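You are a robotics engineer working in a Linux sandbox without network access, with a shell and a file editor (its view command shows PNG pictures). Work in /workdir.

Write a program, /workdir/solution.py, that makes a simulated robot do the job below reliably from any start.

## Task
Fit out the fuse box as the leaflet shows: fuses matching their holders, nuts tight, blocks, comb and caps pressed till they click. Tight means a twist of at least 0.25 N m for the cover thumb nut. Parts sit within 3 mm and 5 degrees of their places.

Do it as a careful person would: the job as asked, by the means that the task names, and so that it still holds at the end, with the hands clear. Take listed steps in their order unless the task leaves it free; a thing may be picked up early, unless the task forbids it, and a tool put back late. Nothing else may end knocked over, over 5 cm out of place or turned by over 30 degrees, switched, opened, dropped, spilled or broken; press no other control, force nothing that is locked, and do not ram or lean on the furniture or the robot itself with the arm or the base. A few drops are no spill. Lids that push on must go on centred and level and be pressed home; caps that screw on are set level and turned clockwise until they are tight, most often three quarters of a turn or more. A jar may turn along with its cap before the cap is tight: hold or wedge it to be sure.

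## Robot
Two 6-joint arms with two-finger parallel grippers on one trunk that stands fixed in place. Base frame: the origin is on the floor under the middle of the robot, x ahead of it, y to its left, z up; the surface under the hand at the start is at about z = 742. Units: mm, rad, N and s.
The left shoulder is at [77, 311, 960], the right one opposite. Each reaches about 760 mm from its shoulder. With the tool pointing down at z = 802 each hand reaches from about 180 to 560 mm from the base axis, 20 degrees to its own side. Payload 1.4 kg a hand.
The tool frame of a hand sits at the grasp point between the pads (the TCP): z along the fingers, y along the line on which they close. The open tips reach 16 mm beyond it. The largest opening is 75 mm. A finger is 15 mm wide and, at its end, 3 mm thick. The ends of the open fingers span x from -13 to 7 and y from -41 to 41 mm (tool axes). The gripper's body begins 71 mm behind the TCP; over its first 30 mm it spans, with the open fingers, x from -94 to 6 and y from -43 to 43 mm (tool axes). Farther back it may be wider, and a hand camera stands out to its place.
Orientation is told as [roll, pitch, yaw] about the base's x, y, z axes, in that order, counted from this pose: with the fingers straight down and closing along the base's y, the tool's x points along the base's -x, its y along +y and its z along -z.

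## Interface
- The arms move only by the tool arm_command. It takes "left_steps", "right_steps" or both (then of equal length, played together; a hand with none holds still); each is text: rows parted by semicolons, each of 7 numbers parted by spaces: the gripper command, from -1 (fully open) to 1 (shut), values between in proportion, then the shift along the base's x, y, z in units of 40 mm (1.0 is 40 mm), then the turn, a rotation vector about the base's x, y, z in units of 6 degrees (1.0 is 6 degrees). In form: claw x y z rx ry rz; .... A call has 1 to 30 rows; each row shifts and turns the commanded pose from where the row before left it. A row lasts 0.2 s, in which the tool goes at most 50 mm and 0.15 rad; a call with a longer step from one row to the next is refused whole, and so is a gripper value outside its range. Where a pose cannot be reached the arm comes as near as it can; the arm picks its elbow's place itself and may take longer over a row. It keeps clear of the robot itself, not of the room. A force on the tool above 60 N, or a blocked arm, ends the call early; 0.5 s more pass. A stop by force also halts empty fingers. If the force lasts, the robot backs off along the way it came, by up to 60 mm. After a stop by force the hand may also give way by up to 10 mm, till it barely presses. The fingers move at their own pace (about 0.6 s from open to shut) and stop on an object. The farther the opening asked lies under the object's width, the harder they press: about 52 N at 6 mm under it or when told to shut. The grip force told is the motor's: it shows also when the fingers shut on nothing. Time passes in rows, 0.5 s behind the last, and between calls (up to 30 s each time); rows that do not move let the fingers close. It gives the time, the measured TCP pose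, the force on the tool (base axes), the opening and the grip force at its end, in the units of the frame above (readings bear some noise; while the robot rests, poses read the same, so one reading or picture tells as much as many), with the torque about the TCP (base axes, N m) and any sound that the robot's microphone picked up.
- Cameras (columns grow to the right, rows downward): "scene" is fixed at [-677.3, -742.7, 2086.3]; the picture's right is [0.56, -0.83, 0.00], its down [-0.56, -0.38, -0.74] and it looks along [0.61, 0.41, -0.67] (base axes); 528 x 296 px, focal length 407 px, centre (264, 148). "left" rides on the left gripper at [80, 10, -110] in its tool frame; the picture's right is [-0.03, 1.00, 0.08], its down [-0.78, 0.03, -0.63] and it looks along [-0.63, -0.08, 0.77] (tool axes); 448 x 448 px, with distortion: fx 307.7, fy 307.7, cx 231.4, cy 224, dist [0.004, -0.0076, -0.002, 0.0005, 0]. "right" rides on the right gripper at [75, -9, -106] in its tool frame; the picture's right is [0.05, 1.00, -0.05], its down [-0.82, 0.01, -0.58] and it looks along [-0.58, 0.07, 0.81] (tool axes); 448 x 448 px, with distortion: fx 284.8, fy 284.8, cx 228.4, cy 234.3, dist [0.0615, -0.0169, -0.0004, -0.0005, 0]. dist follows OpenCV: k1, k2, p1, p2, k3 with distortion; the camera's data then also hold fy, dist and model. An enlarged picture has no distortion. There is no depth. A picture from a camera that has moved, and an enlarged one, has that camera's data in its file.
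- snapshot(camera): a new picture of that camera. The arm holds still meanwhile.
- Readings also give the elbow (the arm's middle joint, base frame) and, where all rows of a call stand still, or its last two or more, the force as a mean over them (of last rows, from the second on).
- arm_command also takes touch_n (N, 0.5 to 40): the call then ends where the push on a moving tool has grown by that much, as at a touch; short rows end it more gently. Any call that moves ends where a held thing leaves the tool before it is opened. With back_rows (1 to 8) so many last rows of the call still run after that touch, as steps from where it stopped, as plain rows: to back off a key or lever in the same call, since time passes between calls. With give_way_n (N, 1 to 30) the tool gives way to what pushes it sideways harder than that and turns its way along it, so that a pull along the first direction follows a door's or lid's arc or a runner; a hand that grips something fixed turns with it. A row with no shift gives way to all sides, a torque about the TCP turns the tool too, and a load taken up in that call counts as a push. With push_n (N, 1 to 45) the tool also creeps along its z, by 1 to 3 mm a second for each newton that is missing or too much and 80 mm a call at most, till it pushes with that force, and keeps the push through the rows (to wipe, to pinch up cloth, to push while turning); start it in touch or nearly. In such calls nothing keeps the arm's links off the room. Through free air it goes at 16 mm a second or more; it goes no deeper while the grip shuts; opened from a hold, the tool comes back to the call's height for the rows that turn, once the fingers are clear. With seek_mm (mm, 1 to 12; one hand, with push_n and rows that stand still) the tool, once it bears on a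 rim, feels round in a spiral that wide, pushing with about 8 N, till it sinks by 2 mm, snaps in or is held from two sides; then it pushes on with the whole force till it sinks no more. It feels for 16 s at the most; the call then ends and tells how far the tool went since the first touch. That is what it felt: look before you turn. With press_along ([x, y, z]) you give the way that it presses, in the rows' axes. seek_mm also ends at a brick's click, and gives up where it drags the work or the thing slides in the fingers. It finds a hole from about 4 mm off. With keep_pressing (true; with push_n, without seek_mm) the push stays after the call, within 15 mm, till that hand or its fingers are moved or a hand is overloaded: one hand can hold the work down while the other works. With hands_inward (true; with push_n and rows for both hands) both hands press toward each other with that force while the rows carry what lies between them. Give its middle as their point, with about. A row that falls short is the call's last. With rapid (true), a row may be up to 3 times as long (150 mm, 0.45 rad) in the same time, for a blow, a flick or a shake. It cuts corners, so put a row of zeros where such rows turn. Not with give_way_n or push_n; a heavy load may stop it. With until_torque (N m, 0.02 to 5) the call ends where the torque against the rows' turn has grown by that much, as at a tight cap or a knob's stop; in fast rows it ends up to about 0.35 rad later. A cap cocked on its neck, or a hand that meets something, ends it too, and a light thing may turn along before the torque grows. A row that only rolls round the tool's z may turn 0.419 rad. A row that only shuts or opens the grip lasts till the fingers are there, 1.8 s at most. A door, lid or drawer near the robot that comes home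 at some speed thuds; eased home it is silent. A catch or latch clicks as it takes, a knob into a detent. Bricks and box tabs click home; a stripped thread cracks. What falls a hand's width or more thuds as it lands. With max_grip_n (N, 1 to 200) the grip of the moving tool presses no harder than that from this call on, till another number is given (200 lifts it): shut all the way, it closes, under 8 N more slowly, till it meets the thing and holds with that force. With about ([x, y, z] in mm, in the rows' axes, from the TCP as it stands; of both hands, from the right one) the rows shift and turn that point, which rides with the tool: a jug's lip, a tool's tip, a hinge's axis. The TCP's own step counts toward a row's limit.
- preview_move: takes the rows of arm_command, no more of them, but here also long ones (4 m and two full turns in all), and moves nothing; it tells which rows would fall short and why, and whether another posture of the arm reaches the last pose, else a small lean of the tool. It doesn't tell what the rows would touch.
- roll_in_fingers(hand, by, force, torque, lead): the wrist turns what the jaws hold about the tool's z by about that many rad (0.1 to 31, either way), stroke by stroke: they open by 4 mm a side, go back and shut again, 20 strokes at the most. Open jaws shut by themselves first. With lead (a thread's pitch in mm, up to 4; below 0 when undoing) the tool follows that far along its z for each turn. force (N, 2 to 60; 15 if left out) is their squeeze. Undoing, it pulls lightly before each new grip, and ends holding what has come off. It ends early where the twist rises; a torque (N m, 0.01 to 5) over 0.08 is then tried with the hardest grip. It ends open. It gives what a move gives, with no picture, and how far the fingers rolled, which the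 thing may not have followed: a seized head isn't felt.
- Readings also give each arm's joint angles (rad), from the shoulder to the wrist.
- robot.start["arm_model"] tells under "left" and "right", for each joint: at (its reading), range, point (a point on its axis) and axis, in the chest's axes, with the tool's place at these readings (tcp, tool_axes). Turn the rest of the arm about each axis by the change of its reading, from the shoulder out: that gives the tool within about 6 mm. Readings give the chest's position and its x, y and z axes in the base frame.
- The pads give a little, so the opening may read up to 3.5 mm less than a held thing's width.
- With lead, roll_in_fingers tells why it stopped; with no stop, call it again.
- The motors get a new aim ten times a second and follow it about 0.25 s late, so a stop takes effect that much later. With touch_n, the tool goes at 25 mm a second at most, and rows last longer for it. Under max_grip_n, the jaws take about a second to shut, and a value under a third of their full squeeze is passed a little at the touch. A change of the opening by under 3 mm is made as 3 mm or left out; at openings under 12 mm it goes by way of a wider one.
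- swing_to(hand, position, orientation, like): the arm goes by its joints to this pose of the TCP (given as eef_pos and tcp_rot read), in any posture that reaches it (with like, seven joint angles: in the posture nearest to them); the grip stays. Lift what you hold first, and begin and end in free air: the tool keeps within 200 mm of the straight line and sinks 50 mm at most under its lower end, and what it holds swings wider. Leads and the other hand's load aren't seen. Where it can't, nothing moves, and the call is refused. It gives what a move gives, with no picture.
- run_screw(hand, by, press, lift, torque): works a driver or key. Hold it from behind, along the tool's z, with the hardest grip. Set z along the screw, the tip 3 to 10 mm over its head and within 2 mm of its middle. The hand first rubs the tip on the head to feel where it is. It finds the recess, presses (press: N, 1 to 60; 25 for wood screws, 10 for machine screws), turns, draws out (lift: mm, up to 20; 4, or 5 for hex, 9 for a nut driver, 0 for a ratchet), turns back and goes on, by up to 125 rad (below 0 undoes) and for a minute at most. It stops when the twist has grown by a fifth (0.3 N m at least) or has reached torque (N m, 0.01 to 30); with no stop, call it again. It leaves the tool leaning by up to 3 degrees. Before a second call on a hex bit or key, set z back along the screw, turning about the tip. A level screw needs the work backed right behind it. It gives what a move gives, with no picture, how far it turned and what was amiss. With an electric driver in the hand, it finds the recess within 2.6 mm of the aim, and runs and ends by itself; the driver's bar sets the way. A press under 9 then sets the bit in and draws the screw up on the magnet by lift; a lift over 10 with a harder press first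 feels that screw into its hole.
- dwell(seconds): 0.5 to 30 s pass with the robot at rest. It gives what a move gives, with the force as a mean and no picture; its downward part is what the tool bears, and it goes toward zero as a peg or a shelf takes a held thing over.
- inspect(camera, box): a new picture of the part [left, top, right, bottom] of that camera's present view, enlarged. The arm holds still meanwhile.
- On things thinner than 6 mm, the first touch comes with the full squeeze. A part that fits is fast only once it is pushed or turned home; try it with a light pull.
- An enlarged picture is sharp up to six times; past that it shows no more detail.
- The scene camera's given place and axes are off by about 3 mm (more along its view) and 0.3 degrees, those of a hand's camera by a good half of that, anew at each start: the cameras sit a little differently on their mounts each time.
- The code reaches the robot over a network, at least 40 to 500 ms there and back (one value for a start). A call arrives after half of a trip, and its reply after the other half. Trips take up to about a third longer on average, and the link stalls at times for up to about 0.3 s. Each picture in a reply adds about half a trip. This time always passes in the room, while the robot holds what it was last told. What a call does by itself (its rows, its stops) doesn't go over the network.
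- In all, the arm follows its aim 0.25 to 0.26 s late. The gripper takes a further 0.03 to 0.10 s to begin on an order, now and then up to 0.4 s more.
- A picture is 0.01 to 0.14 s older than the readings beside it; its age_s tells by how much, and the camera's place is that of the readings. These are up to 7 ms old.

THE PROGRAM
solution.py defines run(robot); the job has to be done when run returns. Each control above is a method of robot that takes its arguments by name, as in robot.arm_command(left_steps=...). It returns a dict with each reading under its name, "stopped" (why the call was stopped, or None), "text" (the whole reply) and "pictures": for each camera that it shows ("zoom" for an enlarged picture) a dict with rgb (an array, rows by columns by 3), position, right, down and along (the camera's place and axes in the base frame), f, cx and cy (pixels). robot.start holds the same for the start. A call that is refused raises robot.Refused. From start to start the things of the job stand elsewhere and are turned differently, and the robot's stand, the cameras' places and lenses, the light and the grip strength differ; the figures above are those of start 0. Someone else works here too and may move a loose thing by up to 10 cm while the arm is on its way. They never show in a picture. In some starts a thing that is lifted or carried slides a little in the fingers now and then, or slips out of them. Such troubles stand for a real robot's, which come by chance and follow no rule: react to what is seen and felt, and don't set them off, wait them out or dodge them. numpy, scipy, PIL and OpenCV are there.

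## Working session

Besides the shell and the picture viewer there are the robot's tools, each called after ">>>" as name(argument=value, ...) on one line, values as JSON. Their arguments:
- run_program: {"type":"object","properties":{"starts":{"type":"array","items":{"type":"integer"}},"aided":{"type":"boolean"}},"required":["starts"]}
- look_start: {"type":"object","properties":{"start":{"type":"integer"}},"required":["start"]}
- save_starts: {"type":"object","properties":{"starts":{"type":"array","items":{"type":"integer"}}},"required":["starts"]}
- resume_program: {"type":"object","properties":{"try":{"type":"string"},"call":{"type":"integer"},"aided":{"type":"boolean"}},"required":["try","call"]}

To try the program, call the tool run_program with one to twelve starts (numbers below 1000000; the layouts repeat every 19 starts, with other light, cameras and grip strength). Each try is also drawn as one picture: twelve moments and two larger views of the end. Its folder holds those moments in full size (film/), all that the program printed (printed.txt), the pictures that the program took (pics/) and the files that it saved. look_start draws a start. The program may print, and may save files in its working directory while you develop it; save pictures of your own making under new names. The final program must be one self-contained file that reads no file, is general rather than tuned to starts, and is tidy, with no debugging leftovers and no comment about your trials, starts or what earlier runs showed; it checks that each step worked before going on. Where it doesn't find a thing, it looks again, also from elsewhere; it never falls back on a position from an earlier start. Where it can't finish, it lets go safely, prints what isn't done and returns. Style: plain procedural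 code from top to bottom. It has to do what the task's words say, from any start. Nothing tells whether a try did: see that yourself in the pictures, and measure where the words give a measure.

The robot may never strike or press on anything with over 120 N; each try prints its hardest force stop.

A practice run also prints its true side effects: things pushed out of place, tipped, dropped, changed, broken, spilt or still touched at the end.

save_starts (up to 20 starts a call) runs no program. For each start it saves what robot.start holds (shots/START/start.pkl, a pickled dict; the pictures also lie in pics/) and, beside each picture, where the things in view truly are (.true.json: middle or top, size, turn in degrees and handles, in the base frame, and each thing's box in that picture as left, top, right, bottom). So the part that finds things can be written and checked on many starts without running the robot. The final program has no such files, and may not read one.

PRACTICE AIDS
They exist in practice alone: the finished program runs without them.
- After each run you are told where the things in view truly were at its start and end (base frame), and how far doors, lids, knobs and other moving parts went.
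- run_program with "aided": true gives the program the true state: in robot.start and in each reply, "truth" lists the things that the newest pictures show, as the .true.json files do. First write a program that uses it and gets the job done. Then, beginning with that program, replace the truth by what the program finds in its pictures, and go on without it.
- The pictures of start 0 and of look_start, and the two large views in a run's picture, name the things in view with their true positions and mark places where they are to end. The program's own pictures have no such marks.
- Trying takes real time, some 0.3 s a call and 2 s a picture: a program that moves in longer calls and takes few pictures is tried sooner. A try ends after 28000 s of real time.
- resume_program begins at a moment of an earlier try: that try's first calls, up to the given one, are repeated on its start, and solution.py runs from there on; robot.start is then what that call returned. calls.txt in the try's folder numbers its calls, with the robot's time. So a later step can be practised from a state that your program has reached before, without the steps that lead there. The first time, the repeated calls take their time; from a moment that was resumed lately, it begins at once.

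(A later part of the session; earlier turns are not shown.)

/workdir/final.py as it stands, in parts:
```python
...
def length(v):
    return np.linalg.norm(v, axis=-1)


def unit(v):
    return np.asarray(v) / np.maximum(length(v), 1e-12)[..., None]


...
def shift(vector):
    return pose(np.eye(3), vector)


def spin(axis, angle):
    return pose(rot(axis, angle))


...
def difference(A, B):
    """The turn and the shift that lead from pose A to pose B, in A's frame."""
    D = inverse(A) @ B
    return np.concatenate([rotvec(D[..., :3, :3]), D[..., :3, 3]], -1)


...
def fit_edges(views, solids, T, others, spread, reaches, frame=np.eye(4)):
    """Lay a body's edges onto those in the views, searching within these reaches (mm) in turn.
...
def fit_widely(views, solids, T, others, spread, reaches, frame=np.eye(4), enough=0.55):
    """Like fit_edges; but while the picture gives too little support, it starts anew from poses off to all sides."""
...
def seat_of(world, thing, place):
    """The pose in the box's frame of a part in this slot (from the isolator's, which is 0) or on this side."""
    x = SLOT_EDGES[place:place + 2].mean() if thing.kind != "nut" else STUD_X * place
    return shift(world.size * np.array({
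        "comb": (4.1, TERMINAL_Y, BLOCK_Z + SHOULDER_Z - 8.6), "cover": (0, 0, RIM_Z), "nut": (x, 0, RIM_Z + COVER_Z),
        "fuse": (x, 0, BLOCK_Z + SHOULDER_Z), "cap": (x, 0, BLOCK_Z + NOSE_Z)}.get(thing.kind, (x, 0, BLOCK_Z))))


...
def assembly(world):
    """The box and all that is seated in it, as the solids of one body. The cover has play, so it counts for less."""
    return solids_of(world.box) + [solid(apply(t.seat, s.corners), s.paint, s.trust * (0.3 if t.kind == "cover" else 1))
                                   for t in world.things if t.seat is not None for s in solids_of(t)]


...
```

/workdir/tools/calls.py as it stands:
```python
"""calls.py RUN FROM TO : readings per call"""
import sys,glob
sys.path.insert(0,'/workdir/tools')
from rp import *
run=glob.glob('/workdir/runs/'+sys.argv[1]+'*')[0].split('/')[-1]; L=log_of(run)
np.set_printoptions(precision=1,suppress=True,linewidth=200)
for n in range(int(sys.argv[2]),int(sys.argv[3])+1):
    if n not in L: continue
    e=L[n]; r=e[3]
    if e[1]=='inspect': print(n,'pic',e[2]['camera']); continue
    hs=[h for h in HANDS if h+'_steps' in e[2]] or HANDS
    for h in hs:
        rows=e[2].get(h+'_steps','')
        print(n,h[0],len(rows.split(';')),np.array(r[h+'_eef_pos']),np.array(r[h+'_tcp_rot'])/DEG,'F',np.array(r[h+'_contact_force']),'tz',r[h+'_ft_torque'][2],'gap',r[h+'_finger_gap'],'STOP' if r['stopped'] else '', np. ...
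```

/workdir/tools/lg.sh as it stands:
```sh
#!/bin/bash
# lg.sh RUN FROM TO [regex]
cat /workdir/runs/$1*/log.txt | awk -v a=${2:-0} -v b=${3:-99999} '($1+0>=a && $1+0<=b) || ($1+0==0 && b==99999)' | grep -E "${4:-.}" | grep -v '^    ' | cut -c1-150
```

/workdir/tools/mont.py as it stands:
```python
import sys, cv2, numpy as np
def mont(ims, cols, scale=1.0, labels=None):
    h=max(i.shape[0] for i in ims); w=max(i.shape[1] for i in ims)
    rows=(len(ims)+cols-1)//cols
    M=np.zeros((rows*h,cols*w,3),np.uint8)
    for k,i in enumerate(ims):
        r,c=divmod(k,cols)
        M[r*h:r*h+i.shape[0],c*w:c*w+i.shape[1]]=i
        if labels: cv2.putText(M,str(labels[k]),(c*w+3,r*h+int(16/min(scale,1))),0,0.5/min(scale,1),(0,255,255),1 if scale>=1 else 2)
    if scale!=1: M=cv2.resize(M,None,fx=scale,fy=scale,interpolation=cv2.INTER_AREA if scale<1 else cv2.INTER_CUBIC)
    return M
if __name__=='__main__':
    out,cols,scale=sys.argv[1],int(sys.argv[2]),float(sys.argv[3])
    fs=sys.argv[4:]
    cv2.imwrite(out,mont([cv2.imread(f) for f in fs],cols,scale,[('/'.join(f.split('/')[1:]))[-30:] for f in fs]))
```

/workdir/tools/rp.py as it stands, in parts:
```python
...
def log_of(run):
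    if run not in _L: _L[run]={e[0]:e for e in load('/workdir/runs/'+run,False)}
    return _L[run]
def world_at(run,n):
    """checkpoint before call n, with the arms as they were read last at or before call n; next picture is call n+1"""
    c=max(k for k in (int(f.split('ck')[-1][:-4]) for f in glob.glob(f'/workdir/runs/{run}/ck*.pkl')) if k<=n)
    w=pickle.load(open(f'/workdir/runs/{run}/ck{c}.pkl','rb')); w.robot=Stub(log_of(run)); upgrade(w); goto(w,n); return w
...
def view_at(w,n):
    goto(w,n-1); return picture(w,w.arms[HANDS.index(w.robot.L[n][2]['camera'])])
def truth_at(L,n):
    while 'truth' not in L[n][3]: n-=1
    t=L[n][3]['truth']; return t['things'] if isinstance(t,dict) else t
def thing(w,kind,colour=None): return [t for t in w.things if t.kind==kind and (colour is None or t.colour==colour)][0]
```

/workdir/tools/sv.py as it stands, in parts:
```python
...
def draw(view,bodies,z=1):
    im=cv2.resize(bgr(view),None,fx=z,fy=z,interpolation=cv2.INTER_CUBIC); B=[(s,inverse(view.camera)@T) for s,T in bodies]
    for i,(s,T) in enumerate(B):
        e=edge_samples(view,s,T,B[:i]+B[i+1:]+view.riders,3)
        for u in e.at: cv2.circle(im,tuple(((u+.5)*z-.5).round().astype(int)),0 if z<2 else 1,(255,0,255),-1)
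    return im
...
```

View /tmp/a.png

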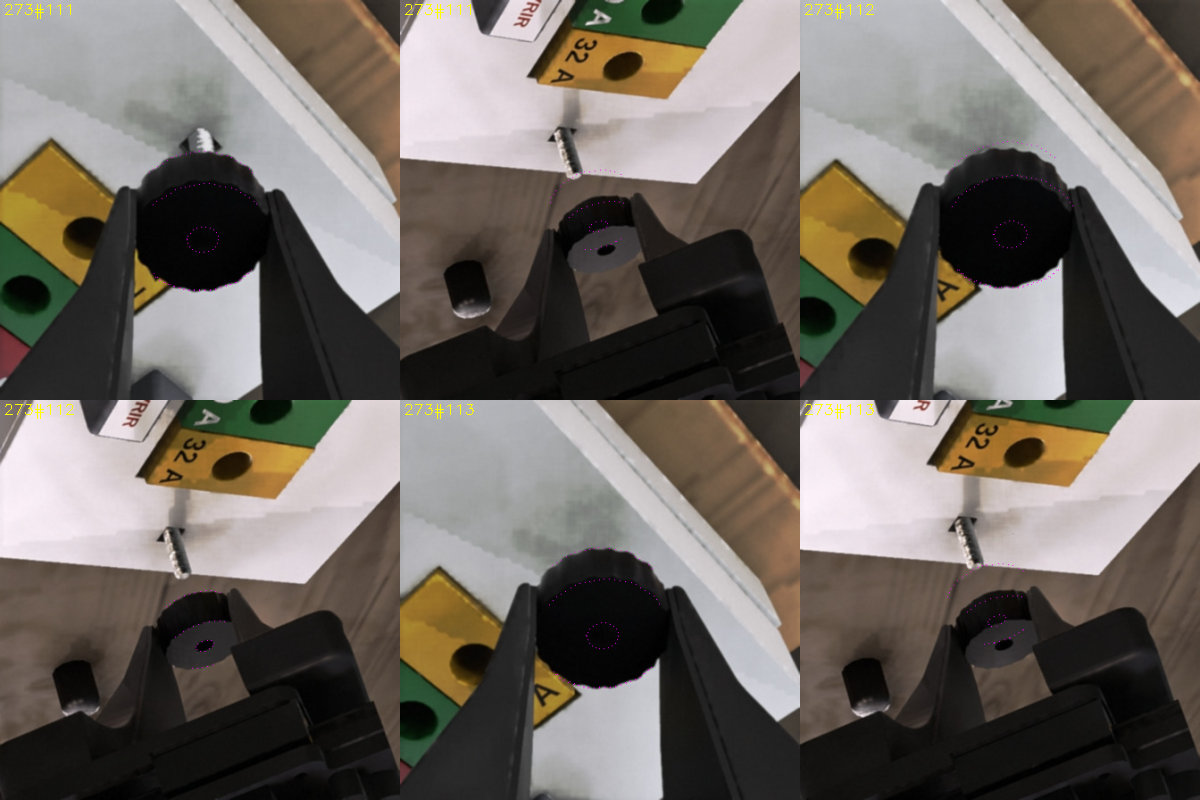

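```bash
cd /workdir && tools/lg.sh 044_start273 940 1000 '.' | grep -v step | cut -c1-210 | tail -22
```

```text
946 nut twists 5.7 [3.0 6.0 6.0 7.0 11.0 8.0 11.0 19.0] T[-0.9 -0.5 0.8]0 
961 nut twists 5.8 [4.0 29.0 37 32 22.0 21.0 41 32] T[-0.9 -0.5 0.8]0 
966 nut measure .68 [-1.4 0.3 -1.6 2.4] .55 [0.4 1.4 -0.2 -0.9 0.9 0.4] #107
966 nut SEATED? .55 [0.5 1.3 1.1] [-0.4 0.2 -1.2] 
966 nut DONE T[-0.9 -2.5 0.8]0 
966 nut LEG right .10 seat .00 23.1 [463 -391] 
970 nut examine .67 [463 -391 741] [0.6 -0.8 0.3] .58 flat #108
981 nut closed 22.2 23.1 [-0.1 -0.1 -0.1 -0.4 1.5 0.9] 
983 nut in hand .75 [-0.6 2.2 0.6 -0.0 -0.2 -0.8] #109
987 nut measure .67 [1.5 -0.5 -0.7 -0.5] .50 [0.2 -0.4 0.3 -0.4 -0.1 -0.8] #110
993 nut measure .62 .76 [0.4 4.0 2.0 2.4] [-0.6 4.3 1.6 -2.2] .38 [0.1 -3.5 0.4 0.4 -0.2 -0.2] #111
993 nut off [0.8 0.8 -0.4 -3.3 2.7 19.6] (0, 1.4) T[-2.4 2.9 23.8]2 
1000 nut measure .58 .77 [1.1 1.1 1.2 2.8] [-0.1 0.2 0.2 -2.3] .48 [-0.1 -3.4 0.3 4.3 -0.3 5.5] #112
1000 nut off [-0.4 -0.1 -0.2 -0.7 -0.4 15.7] (3, 0.7) T[2.1 3.0 19.8]3 
```

```bash
cd /workdir && cat tools/sv.py | head -90; grep -n "def shape" -A62 src/b_shapes.py | cut -c1-170
```

```text
from lib import *
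import time,pickle,os
MIX=float(os.environ.get('MIX',0))
STARTS=(1,2,3,4,5,6,7,8,9,29,11,12)
def truth_of(L):
    out=[]
    for e in L:
        t=e[3].get('truth',[]); t=t['things'] if isinstance(t,dict) else t
        for a in t:
            old=[b for b in out if b['name']==a['name'] and (np.linalg.norm(np.subtract(a['centre'],b['centre']))<10 or not('cap' in a['name'] or 'nut' in a['name']))]
            for b in old: out.remove(b)
            out.append(a)
    return out
def survey_views(s):
    L=load(f'/workdir/runs/008_start{s}'); r=L[0][3]
    arms={h:Record(hand=h,errors=np.zeros(39),mount=inverse(read_pose(r,h))@campose(r['pictures'][h])) for h in HANDS}
    views=[]
    for n,name,kw,r in L:
        if 'left_eef_pos' in r: last=r
        if name=='inspect':
            p=r['pictures']['zoom']; a=arms[kw['camera']]; C=campose(p)
            views.append(Record(image=cv2.GaussianBlur(p['rgb'],(0,0),.7),f=p['f'],centre=np.array([p['cx'],p['cy']])-.5,camera=C,arm=a,q=(1-MIX)*arm_joints(a.hand,C@inverse(a.mount))[0]+MIX*read_joints(last,a.hand),riders=[(gripper_shape(75),inverse(a.mount))]))
    for a in arms.values():
        px=np.concatenate([v.image[::4,::4].reshape(-1,3) for v in views if v.arm is a]); px=px[px.max(1)<245]; px=px[px.min(1)>np.percentile(px.min(1),92)]
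        a.gains=1/np.median(px/px.mean(1,keepdims=True),0).astype(np.float32)
    for v in views: v.tints=tint_map(v)
    return arms,views,truth_of(L)
PAL=np.array([(70,50,40),(255,255,255),(130,130,140),(0,0,0),(0,0,255),(255,0,0),(0,200,0),(255,255,0),(255,120,0),(220,170,120),(90,0,90)],np.uint8)[:,::-1]
def bgr(v): return np.ascontiguousarray(v.image[:,:,::-1].clip(0,255).astype(np.uint8))
def draw(view,bodies,z=1):
    im=cv2.resize(bgr(view),None,fx=z,fy=z,interpolation=cv2.INTER_CUBIC); B=[(s,inverse(view.camera)@T) for s,T in bodies]
    for i,(s,T) in enumerate(B):
        e=edge_samples(view,s,T,B[:i]+B[i+1:]+view.riders,3)
        for u in e.at: cv2.circle(im,tuple(((u+.5)*z-.5).round().astype(int)),0 if z<2 else 1,(255,0,255),-1)
    return im
NAME={'box':'fuse box base','cover':'fuse box cover','rack':'fuse rack','isolator':'isolator block','holder':'{} fuse holder','fuse':'{} cartridge fuse','comb':'busbar comb','cap':'fuse cap','nut':'cover thumb nut','leaflet':'leaflet'}
def err(t,tr):
    c=[np.array(a['centre']) for a in tr if a['name']==NAME[t.kind].format(t.colour)]
    if t.T is None: return np.full(3,999.)
    return min((centre_of(t)-a for a in c),key=length,default=np.full(3,np.nan))
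def surveyed(d,tints=False):
    w,looks=pickle.load(open(d+'/survey.pkl','rb'))
    for v in itertools.chain(*looks):
        v.image=cv2.imdecode(v.image,1)
        if tints: v.tints=tint_map(v)
    return w,looks
def stage1(d):
    """world and looks after the first calibration (cached)"""
    import lib; from dev import Replay
    f=d+'/stage1.pkl'
    if not os.path.exists(f):
        class Stop(Exception): pass
        def stop(world,views,thorough): raise Stop(views)
        old=lib.find_in,lib.look_from; lib.find_in=stop; lib.look_from=lambda w,*a,**k:take_in(w,w.robot.arm_command()); w=new_world(Replay(d)); LOG[0]=open(os.devnull,'w')
        try: survey(w)
        except Stop as e: views=e.args[0]
        lib.find_in,lib.look_from=old; w.robot=None; LOG[0]=_sys.stdout
        for v in views: v.image=cv2.imencode('.jpg',v.image,[cv2.IMWRITE_JPEG_QUALITY,98,cv2.IMWRITE_JPEG_SAMPLING_FACTOR,cv2.IMWRITE_JPEG_SAMPLING_FACTOR_444])[1]; v.tints=None
        pickle.dump((w,views),open(f,'wb'))
    w,views=pickle.load(open(f,'rb'))
    for v in views: v.image=cv2.imdecode(v.image,1)
    return w,with_tints(views)
import sys as _sys
def aligned(w,tr):
    """errors of the things after the best rigid match to the truth"""
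    th=[t for t in w.things if t.T is not None and t.kind not in('leaflet','rack') and length(err(t,tr))<35]; A=np.array([centre_of(t) for t in th]); B=A-[err(t,tr) for t in th]
    R=Rotation.align_vectors(B-B.mean(0),A-A.mean(0))[0]; return th,R.apply(A-A.mean(0))-(B-B.mean(0)),pose(R.as_matrix(),B.mean(0))@shift(-A.mean(0))
95:def shape(kind, colour=None, size=1.0):
96-    """The solids of a kind of thing, with the origin in the middle of its underside."""
97-    if kind == "leaflet":
98-        return [solid([(x, y, z) for x, z in ((0, 0), (126, 270), (170, 0)) for y in (-215, 215)], "paper")]
99-    if size != 1:
100-        return [solid(s.corners * size, s.paint, s.trust) for s in shape(kind, colour)]
101-    if kind == "box":
102-        return box_shape(("grey",) + colour if colour else ())
103-    if kind == "cover":
104-        return cover_shape()
105-    if kind == "rack":
106-        return [cuboid(100, 45, (0, 20), "pine")]
107-    if kind == "isolator":
108-        return block_shape(17.8, "grey", 53.5) + [cuboid(13, 4.2, (52.5, 63), "black", 0.1, 1)]
109-    if kind == "holder":
110-        return block_shape(10.8, colour, NOSE_Z) + [rod(0, 0, 5.65, (NOSE_Z - 0.1, NOSE_Z + 0.05), "black")]
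111-    if kind == "comb":
112-        return ([cuboid(54.5, 5, (8.6, 14.5), "orange"), cuboid(12, 4.8, (13.5, 26), "orange", 1, 1)]
113-                + [turned(x, 0, [(1.2, 0), (2, 3), (2, 8.6)], "copper", 0.5, 7) for x in COMB_PINS])
114-    if kind == "fuse":
115-        return [rod(0, 0, 5, (0, 9), "table", 0), rod(0, 0, 4.8, (9, 29), colour, 1, 15),
116-                rod(0, 0, 5, (29, 37.2), "table", 0, 15), turned(0, 0, [(5, 37.2), (4.2, 38)], "steel")]
117-    if kind == "cap":
118-        return [turned(0, 0, [(9.4, 0), (9.4, 17.6), (8, 20), (1, 21)], "black")]
119-    return [turned(0, 0, [(11.7, 3.6), (12.1, 4), (12.1, 13.6), (11.7, 14)], "black", 0.7),
120-            rod(0, 0, 11.6, (6, 14.05), "gloss", 0.7, 15), rod(0, 0, 6.9, (0, 3.6), "black", 0.3),
121-            rod(0, 0, 2.8, (-0.05, 14.1), "black", 2)]
122-
123-
124-def corners_of(solids):
125-    return np.concatenate([s.corners for s in solids])
126-
127-
128-def middle_of(solids):
129-    corners = corners_of(solids)
130-    return (corners.min(0) + corners.max(0)) / 2
131-
132-
133-def set_on_level(solids, T):
134-    """The pose T, shifted to touch a level top at height 0 with its middle over the origin."""
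135-    return shift((*-apply(T, middle_of(solids))[:2], -apply(T, corners_of(solids))[:, 2].min())) @ T
136-
137-
138-def resting_poses(kind, solids):
139-    """The ways a thing can lie on a level top; upright comes first."""
140-    turns = {"holder": [(EY, 90), (EY, 180), (EX, 90)], "isolator": [(EY, 90), (EX, 90)], "fuse": [(EY, 90)],
141-             "cap": [(EY, 90), (EY, 180)], "nut": [(EY, 90), (EY, 180)], "comb": [(EX, 90), (EX, -90)]}.get(kind, [])
142-    return [set_on_level(solids, spin(axis, angle * DEG)) for axis, angle in [(EZ, 0)] * (kind != "comb") + turns]
143-
144-
145-@functools.lru_cache(None)
146-def gripper_shape(gap):
147-    """What the gripper hides from its own camera, with a margin."""
148-    solids = [cuboid((-94, 8), 65, (-100, -60), "black", 0)]
149-    for s in (-1, 1):
150-        cuts = [[(x, s * (gap / 2 + y), z) for x in (back, 9) for y in (-2, thick)]
151-                for z, back, thick in ((19, -8, 5), (-12, -37, 11), (-45, -80, 25), (-70, -92, 25))]
152-        solids += [solid(cuts[0] + cuts[1], "black", 0), solid(cuts[1] + cuts[2] + cuts[3], "black", 0)]
153-    return solids
```

```bash
cd /workdir && sed -n 45,93p src/b_shapes.py | cut -c1-170; cat > /tmp/t4.py <<'EOF'
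import sys; sys.path[:0]=['/workdir/tools']
from rp import *
import lib
run='044_start273'; L=log_of(run)
print([(n,L[n][1],L[n][2].get('camera')) for n in range(994,1002)])
w=world_at(run,996); fixed=assembly(w); ims=[]
for n in (997,999):
    wide,close=view_at(w,n),view_at(w,n+1)
    f=fit_widely([wide,close],fixed,w.box.T,[],(0.3,0.3,0.8,3,3,1.5),(5,2.5,1.2))
    print(f.support,f.seen,(difference(w.box.T,f.T)/(DEG,DEG,DEG,1,1,1)).round(1))
    ims.append(draw(wide,[(fixed,f.T)],2))
cv2.imwrite('/tmp/a.png',np.hstack([cv2.resize(i,(800,800),interpolation=cv2.INTER_AREA) for i in ims]))
EOF
python3 /tmp/t4.py
```

```text
def rod(x, y, radius, z, paint, trust=1.0, sides=11):
    return turned(x, y, [(radius, z[0]), (radius, z[1])], paint, trust, sides)


def mark(x, y, z, paint, trust=1.0):
    return cuboid(x, y, (z - 0.1, z + 0.05), paint, trust)


COLOURS = ("blue", "red", "green", "yellow")
BLOCKS, ROUND, LARGE = ("isolator", "holder"), ("fuse", "cap", "nut"), ("box", "cover", "rack")
CLICKING = ("isolator", "holder", "comb", "cap")
SHOULDER_Z, NOSE_Z, NOSE_Y, TERMINAL_Y = 29.8, 54.0, 22.0, 37.0
FLOOR_Z, RAIL_Z, RIM_Z, STUD_X, STUD_Z = 22.8, 30.0, 44.4, 85.0, 89.3
COVER_Z = 30.75
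SLOT_EDGES = np.array([-62.5, -26.1, -4.0, 18.1, 40.2, 62.3])
COMB_PINS = (-48.0, -19.2, 2.9, 24.9, 47.0)


def block_shape(half, paint, top):
    return [cuboid(half, 45, (5.8, SHOULDER_Z), "white"), cuboid(half, NOSE_Y, (SHOULDER_Z, top), paint),
            cuboid(half, (18.2, 45), (0, 5.8), "white", 0.3, 1.1), cuboid(half, (-18.2, -45), (0, 5.8), "white", 0.3, 1.1)]


def box_shape(strips):
    solids = [cuboid(125, 90, (0, 19.6), "board", 0.2, 1.5), cuboid(102, 62, (19.6, FLOOR_Z), "white", 0.5),
              cuboid(68, 17.4, (FLOOR_Z, RAIL_Z), "grey")]
    solids += [mark((x - 6, x + 6), 2.5, RAIL_Z, "black") for x in range(-50, 51, 20)]
    for s in (-1, 1):
        solids += [cuboid((99 * s, 102 * s), 62, (FLOOR_Z, RIM_Z), "white"),
                   cuboid(99, (59 * s, 62 * s), (FLOOR_Z, RIM_Z), "white"),
                   cuboid((62.6 * s, 68.7 * s), 17.1, (29, 41.8), "grey", 0.5, 1),
                   rod(STUD_X * s, 0, 6, (FLOOR_Z, 72), "white", 0.5), rod(STUD_X * s, 0, 2.4, (72, STUD_Z), "steel", 0.5)]
        solids += [mark((a + 0.8, b - 0.8), (47.7 * s, 56.4 * s), FLOOR_Z, paint)
                   for a, b, paint in zip(SLOT_EDGES, SLOT_EDGES[1:], strips)]
    return solids


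def cover_shape():
    plate = (COVER_Z - 3, COVER_Z)
    solids = [cuboid(36.8, (-53.3, -38.4), (COVER_Z - 1, 45.4), "grey", 0.5, 1), mark(35, (-51.9, -39.7), 45.4, "white", 0.5)]
    for s in (-1, 1):
        solids += [cuboid(102, (22.9 * s, 62 * s), plate, "white"), cuboid((62.85 * s, 102 * s), 22.9, plate, "white"),
                   cuboid((99 * s, 102 * s), 62, (0, plate[0]), "white", 0.5),
                   cuboid(99, (59 * s, 62 * s), (0, plate[0]), "white", 0.5),
                   mark((STUD_X * s - 3.25, STUD_X * s + 3.25), 3.25, COVER_Z, "black")]
    return solids


[(994, 'arm_command', None), (995, 'arm_command', None), (996, 'arm_command', None), (997, 'inspect', 'right'), (998, 'inspect', 'right'), (999, 'inspect', 'left'), (1000, 'inspect', 'left'), (1001, 'arm_command', None)]
0.6299302753109842 2089.833076620576 [-0.  -0.2  1.5  1.3  0.8 -0.6]
0.7670309356751168 2944.874915983347 [ 0.1 -0.2  0.8  3.9  1.  -2.3]
```

View /tmp/a.png

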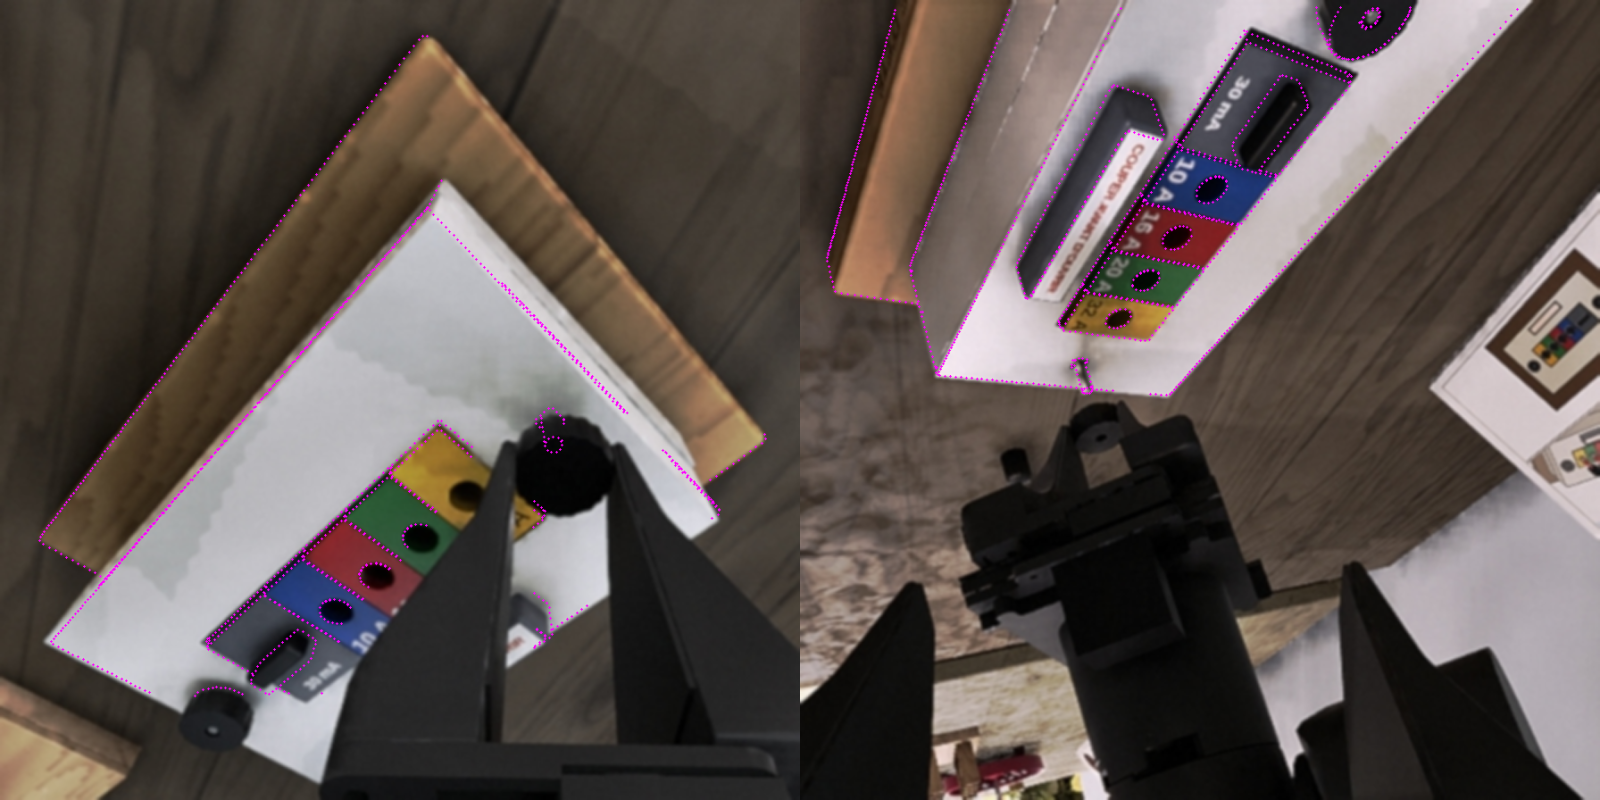

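```bash
cd /workdir && for d in runs/04[34]_*; do echo -n "${d:5:3}_${d: -3} "; grep -E "nut (lowered|MISS|off|SEATED)" $d/log.txt | awk '{ if($3=="lowered"){gsub(/\]/,"",$6); printf "L%s ",$6} else if($3=="MISS"){printf "M%s ",$6} else if($3=="off"){printf "o "} }'; echo; done | cut -c1-200; grep -h -E "nut measure [.0-9]+ [.0-9]+ \[" runs/04[34]_*/log.txt | awk '{print $14}' | sort | awk '{a[NR]=$1} END{print a[1],a[2],a[3],a[4],a[5],a[int(NR*.1)],a[int(NR*.25)],a[int(NR/2)],a[NR],NR}'
```

```text
043_228 
043_229 o o o L13.9 M L14.4 M L14.2 M L4.8 o o o L14.6 M L14.3 M L14.1 M L14.4 M o L4.3 
043_230 o o L4.8 o o L5.6 
043_231 o o L4.5 o o L5.2 
043_232 o o L4.1 o o o L12.5 M L12.6 M L13.4 M L5.1 
043_233 o o o L4.8 o o L5.6 
043_234 o o L4.6 
043_236 o o o L5.3 
043_240 o o L3.6 o o L5.8 
043_244 
043_245 o o L4.8 o o L6.1 
043_256 
044_266 o o L4.4 o o L5.8 
044_271 o o L6.0 o o L5.7 
044_272 o o L4.1 o o L4.8 
044_273 o o L3.6 o o L7.9 M8.7]3 L7.4 M8.7]3 L7.8 M8.7]3 L7.6 M8.7]3 o L6.6 
044_274 o o L4.2 o o L5.9 
044_275 o o o L5.9 o o L6.5 
044_276 o o L11.4 M L10.8 M L3.2 o o L5.0 
044_277 
044_279 o o o L3.9 o o L5.4 
044_280 o o L4.7 o o L5.9 
044_281 o o L6.3 o o L6.4 
044_282 o o L4.3 o o o L4.0 
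.38 .38 .48 .48 .49 .52 .62 .72 .88 86
```

```bash
cd /workdir && cat > /tmp/t5.py <<'EOF'
import sys; sys.path[:0]=['/workdir/tools']
from rp import *
run='044_start273'; L=log_of(run)
for n in (860,961,966,987,993,1000,1003,1007,1016,1027,1038,1048,1054,1055,1056,1057,1059):
    t=truth_at(L,n); o=[]
    for a in t:
        if a['name'] in('fuse box base','fuse box cover','yellow fuse holder','cover thumb nut') and a['centre'][2]>750: o.append(a['name'].split()[-1][:4]+str(np.round(a['centre'],1).tolist()).replace(' ','')+str(round(a.get('yaw',a.get('turn',a.get('turned',0))))))
    print(n,*o)
print(t[0])
EOF
python3 /tmp/t5.py; python3 tools/calls.py 044_start273 1048 1058 | cut -c1-200
```

```text
860 cove[467.0,-17.0,799.0]-114 hold[447.0,-61.0,784.0]-115 nut[500.0,55.0,817.0]-90 base[466.0,-18.0,778.0]-115
961 cove[467.0,-17.0,799.0]-115 hold[447.0,-61.0,784.0]-115 nut[500.0,55.0,814.0]-41 base[466.0,-18.0,778.0]-115
966 cove[467.0,-17.0,799.0]-115 hold[447.0,-61.0,784.0]-115 nut[500.0,55.0,814.0]-43 base[466.0,-18.0,778.0]-115
987 cove[467.0,-17.0,799.0]-115 hold[447.0,-61.0,784.0]-115 nut[433.0,-91.0,862.0]-38 nut[500.0,55.0,814.0]-43 base[466.0,-18.0,778.0]-115
993 cove[467.0,-17.0,799.0]-115 hold[447.0,-61.0,784.0]-115 nut[435.0,-89.0,837.0]-35 nut[500.0,55.0,814.0]-43 base[466.0,-18.0,778.0]-115
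1000 cove[467.0,-17.0,799.0]-115 hold[447.0,-61.0,784.0]-115 nut[433.0,-93.0,833.0]-35 nut[500.0,55.0,814.0]-43 base[466.0,-18.0,778.0]-115
1003 cove[467.0,-17.0,799.0]-115 hold[447.0,-61.0,784.0]-115 nut[434.0,-94.0,834.0]-35 nut[500.0,55.0,814.0]-43 base[466.0,-18.0,778.0]-115
1007 cove[467.0,-17.0,799.0]-115 hold[447.0,-61.0,784.0]-115 nut[434.0,-95.0,826.0]-35 nut[500.0,55.0,814.0]-43 base[466.0,-18.0,778.0]-115
1016 cove[467.0,-17.0,799.0]-115 hold[447.0,-61.0,784.0]-115 nut[436.0,-94.0,826.0]-35 nut[500.0,55.0,814.0]-43 base[466.0,-18.0,778.0]-115
1027 cove[467.0,-17.0,799.0]-115 hold[447.0,-61.0,784.0]-115 nut[433.0,-95.0,826.0]-35 nut[500.0,55.0,814.0]-43 base[466.0,-18.0,778.0]-115
1038 cove[467.0,-17.0,799.0]-115 hold[447.0,-61.0,784.0]-115 nut[434.0,-95.0,826.0]-35 nut[500.0,55.0,814.0]-43 base[466.0,-18.0,778.0]-115
1048 cove[467.0,-17.0,799.0]-115 hold[447.0,-61.0,784.0]-115 nut[434.0,-96.0,836.0]-34 nut[500.0,55.0,814.0]-43 base[466.0,-18.0,778.0]-115
1054 cove[467.0,-17.0,799.0]-115 hold[447.0,-61.0,784.0]-115 nut[435.0,-95.0,826.0]-35 nut[500.0,55.0,814.0]-43 base[466.0,-18.0,778.0]-115
1055 cove[467.0,-17.0,799.0]-115 hold[447.0,-61.0,784.0]-115 nut[435.0,-95.0,826.0]-35 nut[500.0,55.0,814.0]-43 base[466.0,-18.0,778.0]-115
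1056 cove[467.0,-17.0,799.0]-115 hold[447.0,-61.0,784.0]-115 nut[500.0,55.0,814.0]-43 base[466.0,-18.0,778.0]-115
1057 cove[467.0,-17.0,799.0]-115 hold[447.0,-61.0,784.0]-115 nut[500.0,55.0,814.0]-43 base[466.0,-18.0,778.0]-115
1059 cove[467.0,-17.0,799.0]-115 hold[447.0,-61.0,784.0]-115 nut[500.0,55.0,814.0]-43 base[466.0,-18.0,778.0]-115
{'name': 'blue cartridge fuse', 'centre': [411.0, 314.0, 753.0], 'size': [10.0, 10.0, 36.0], 'yaw': 104.0, 'tilt': 0, 'foot_top_z': [736.0, 771.0]}
1048 r 1 [432.3 -86.8 849.3] [ -0.3  -0.1 111.5] F [ 0.2 -0.4 -0.1] tz 0.0 gap 22.2  
1049 r 3 [431.7 -88.1 844.1] [ -0.2  -0.1 111.5] F [1.3 1.2 0.3] tz 0.02 gap 22.2  
1050 r 2 [432.4 -86.8 842.4] [ -0.2  -0.1 111.5] F [-1.1 -1.7 -0.7] tz -0.01 gap 22.2  
1051 r 3 [433.5 -86.1 839. ] [ -0.5  -0.2 111.5] F [-0.3  0.3  0.3] tz 0.02 gap 22.2  
1052 r 3 [433.2 -85.4 838.7] [ -0.3  -0.3 111.4] F [-0.5 -0.9  1. ] tz 0.02 gap 22.2  
1053 r 3 [434.2 -86.4 838.9] [ -0.5   0.  111.3] F [0.6 1.1 4.3] tz -0.04 gap 22.2  
1054 r 3 [433.5 -85.6 838.5] [ -0.5   0.  111.3] F [-0.3 -0.3  5.5] tz -0.03 gap 22.2  
1055 l 20 [ 176.   594.1 1086. ] [ -0.1 -25.4  68.5] F [0.  0.3 0. ] tz -0.03 gap 74.9  
1056 r 2 [431.5 -85.8 832.5] [  0.3  -0.1 111.3] F [0.7 1.  0.8] tz -0.01 gap 31.2  
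1057 r 4 [433.6 -87.  875.1] [ -3.7  -0.5 111.2] F [5.5 3.7 0.6] tz 0.01 gap 31.2  
1058 pic right
```

```bash
cd /workdir && cat > /tmp/t6.py <<'EOF'
import glob,re,numpy as np,collections
D=collections.defaultdict(list); M=collections.defaultdict(list)
for f in sorted(glob.glob('runs/04[34]_*/log.txt')):
    dz=None
    for l in open(f):
        p=l.split()
        if len(p)<3: continue
        v=[np.array(s.split(),float) for s in re.findall(r'(?<!T)\[([-\d. ]+)\]',l)]
        k=re.sub('^[brgy](hold|fuse)',r'\1',p[1])
        if p[2]=='measure' and len(v)==3:
            dz=v[0][3]; sup=float(l.split(']')[2].split()[0]); M[k].append((float(p[3]),float(p[4]),dz,v[1][3],sup,np.linalg.norm(v[2][3:])))
        if p[2]=='lowered' and dz is not None: D[k].append((v[0][2],dz))
        if p[2]=='MISS': D[k].pop()
for k,d in D.items():
    d=np.array(d); m=np.array(M[k])
    print(k,len(d),'mean',d[:,0].mean().round(1),'sd for k',[(d[:,0]+c*d[:,1]).std().round(2).item() for c in (0,.25,.5,.75,1)],'| own dz',m[:,2].mean().round(1),m[:,2].std().round(1),'obs dz',m[:,3].mean().round(1),m[:,3].std().round(1),'box sup',np.percentile(m[:,0],[1,10,50]).round(2),'part sup',np.percentile(m[:,4],[1,5,10,50]).round(2),'move',np.percentile(m[:,5],[50,90,99]).round(1))
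EOF
python3 /tmp/t6.py; cat tools/mst2.py | head -40
```

```text
isol 21 mean 1.0 sd for k [0.51, 0.49, 0.51, 0.58, 0.68] | own dz 0.8 0.6 obs dz 0.3 0.8 box sup [0.62 0.69 0.77] part sup [0.53 0.56 0.59 0.65] move [0.3 1.6 4.1]
hold 86 mean 4.1 sd for k [0.74, 0.72, 0.72, 0.74, 0.77] | own dz 0.4 0.7 obs dz -0.1 0.9 box sup [0.57 0.72 0.77] part sup [0.47 0.57 0.6  0.65] move [0.5 0.9 4. ]
comb 20 mean 1.5 sd for k [1.19, 1.19, 1.19, 1.21, 1.25] | own dz -0.0 0.5 obs dz -0.3 1.0 box sup [0.7  0.73 0.75] part sup [0.43 0.51 0.56 0.64] move [0.9 2.9 4.4]
cove 20 mean 1.3 sd for k [0.49, 0.48, 0.54, 0.66, 0.8] | own dz -0.6 0.7 obs dz -0.4 1.5 box sup [0.62 0.7  0.76] part sup [0.62 0.65 0.67 0.73] move [0.7 2.1 3.3]
nut 38 mean 5.0 sd for k [0.88, 0.95, 1.08, 1.25, 1.45] | own dz 0.0 1.0 obs dz -0.3 1.3 box sup [0.51 0.56 0.7 ] part sup [0.38 0.49 0.52 0.72] move [0.7 3.1 4.7]
fuse 67 mean 0.6 sd for k [1.21, 1.19, 1.2, 1.25, 1.33] | own dz 0.4 0.8 obs dz -0.6 1.4 box sup [0.6  0.66 0.71] part sup [0.46 0.52 0.56 0.69] move [0.6 2.4 8. ]
cap 64 mean 1.6 sd for k [0.92, 0.89, 0.9, 0.97, 1.07] | own dz 0.5 0.8 obs dz 0.6 1.2 box sup [0.54 0.61 0.7 ] part sup [0.68 0.76 0.81 0.93] move [0.5 1.5 3.3]
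import re,glob,sys,collections,numpy as np
g=collections.defaultdict(list)
def kind(n): return 'hold' if n.endswith('hold') else 'fuse' if n.endswith('fuse') else n
for d in sorted(sum((glob.glob(f'/workdir/runs/{r}_*') for r in sys.argv[1:]),[])):
    sup=None
    try: lines=open(d+'/log.txt').readlines()
    except: continue
    for l in lines:
        w=l.split()
        if len(w)<4 or not w[0].isdigit(): continue
        k=kind(w[1]); br=re.findall(r'\[(.*?)\]',l)
        if w[2]=='measure': sup=float(re.search(r'\] (\S+) \[[^\]]*\] #',l)[1])
        if w[2]=='off' and 'T[' in l:
            a=np.array(br[0].split(),float); t=np.array(br[-1].split(),float)
            g['off',k].append((sup,np.linalg.norm((a[3:5]-t[:2])),d[-12:],w[0]))
        if w[2]=='SEATED?': g['seated',k].append((float(w[3]),))
        if w[2]=='in' : g['inhand',k].append((float(w[4]),))
        if w[2]=='lowered': g['lowered',k].append((float(br[0].split()[2]),))
for k in sorted(g):
    v=g[k]
    if k[0] in('lowered','seated'): print(*k,*sorted(x[0] for x in v)[::max(1,len(v)//30)])
    else: print(*k,len(v),np.percentile([x[0] for x in v],[0,5,15,25,50,75,95]).round(2))
```

```bash
cd /workdir && cat > /tmp/t4.py <<'EOF'
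import sys; sys.path[:0]=['/workdir/tools']
from rp import *
import lib
run='044_start273'; L=log_of(run)
w=world_at(run,996); fixed=assembly(w); ims=[]; print(w.size)
for n in (990,997,1041):
    wide,close=view_at(w,n),view_at(w,n+1)
    seat=w.box.T@seat_of(w,thing(w,'nut'),1); sight=unit(wide.camera[:3,3]-seat[:3,3]); print(n,(sight@w.box.T[:3,:3]).round(2),length(wide.camera[:3,3]-seat[:3,3]).round())
    for d in (-6,-3,0,3,6):
        f=fit_edges([wide,close],fixed,shift(d*sight)@w.box.T@spin(EZ,1.4*DEG),[],(0.3,0.3,0.8,3,3,1.5),(5,2.5,1.2))
        print(' ',d,f.support.round(2),(difference(w.box.T,f.T)/(DEG,DEG,DEG,1,1,1)).round(1))
        if n==997 and d in(0,6): ims+=[draw(wide,[(fixed,f.T)],2)]
cv2.imwrite('/tmp/a.png',np.hstack([cv2.resize(i,(750,750),interpolation=cv2.INTER_AREA) for i in ims]))
EOF
python3 /tmp/t4.py
```

```text
0.9375
990 [0.24 0.38 0.89] 179.0
  -6 0.56 [-0.1 -0.7  1.9  2.7  0.9  1.5]
  -3 0.56 [ 0.  -0.8  1.9  3.4  1.3  2.2]
  0 0.56 [ 0.1 -0.8  1.9  3.5  1.4  2.4]
  3 0.56 [ 0.1 -0.8  1.9  3.5  1.4  2.4]
  6 0.56 [ 0.1 -0.9  1.9  3.7  1.5  2.6]
997 [0.24 0.39 0.89] 177.0
  -6 0.62 [-0.  -0.2  1.4  1.   0.7 -0.8]
  -3 0.62 [-0.  -0.2  1.4  1.1  0.8 -0.7]
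  0 0.63 [-0.1 -0.2  1.4  1.4  0.8 -0.4]
  3 0.53 [-0.  -0.9  1.9  4.3  1.9  2.4]
  6 0.53 [ 0.  -0.9  1.9  4.5  2.   2.7]
1041 [0.25 0.4  0.88] 180.0
  -6 0.62 [ 0.  -0.1  1.3  0.7  0.4 -0.4]
  -3 0.61 [-0.1 -0.2  1.5  1.4  0.4  0.2]
  0 0.63 [-0.2 -0.2  1.4  1.4  0.5  0.4]
  3 0.53 [ 0.1 -0.8  2.1  3.9  1.6  2.6]
  6 0.53 [ 0.2 -0.9  2.1  4.5  1.8  3.2]
```

```bash
cd /workdir && cat >> /tmp/t4.py <<'EOF'
cv2.imwrite('/tmp/a.png',np.hstack([cv2.resize(i[20:860,30:870],(700,700),interpolation=cv2.INTER_AREA) for i in ims]) if len(ims)>1 else ims[0])
EOF
sed -i 's/for n in (990,997,1041)/for n in (997,)/; s/for d in (-6,-3,0,3,6)/for d in (0,6)/' /tmp/t4.py; python3 /tmp/t4.py >/dev/null
```

```text
(no output)
```

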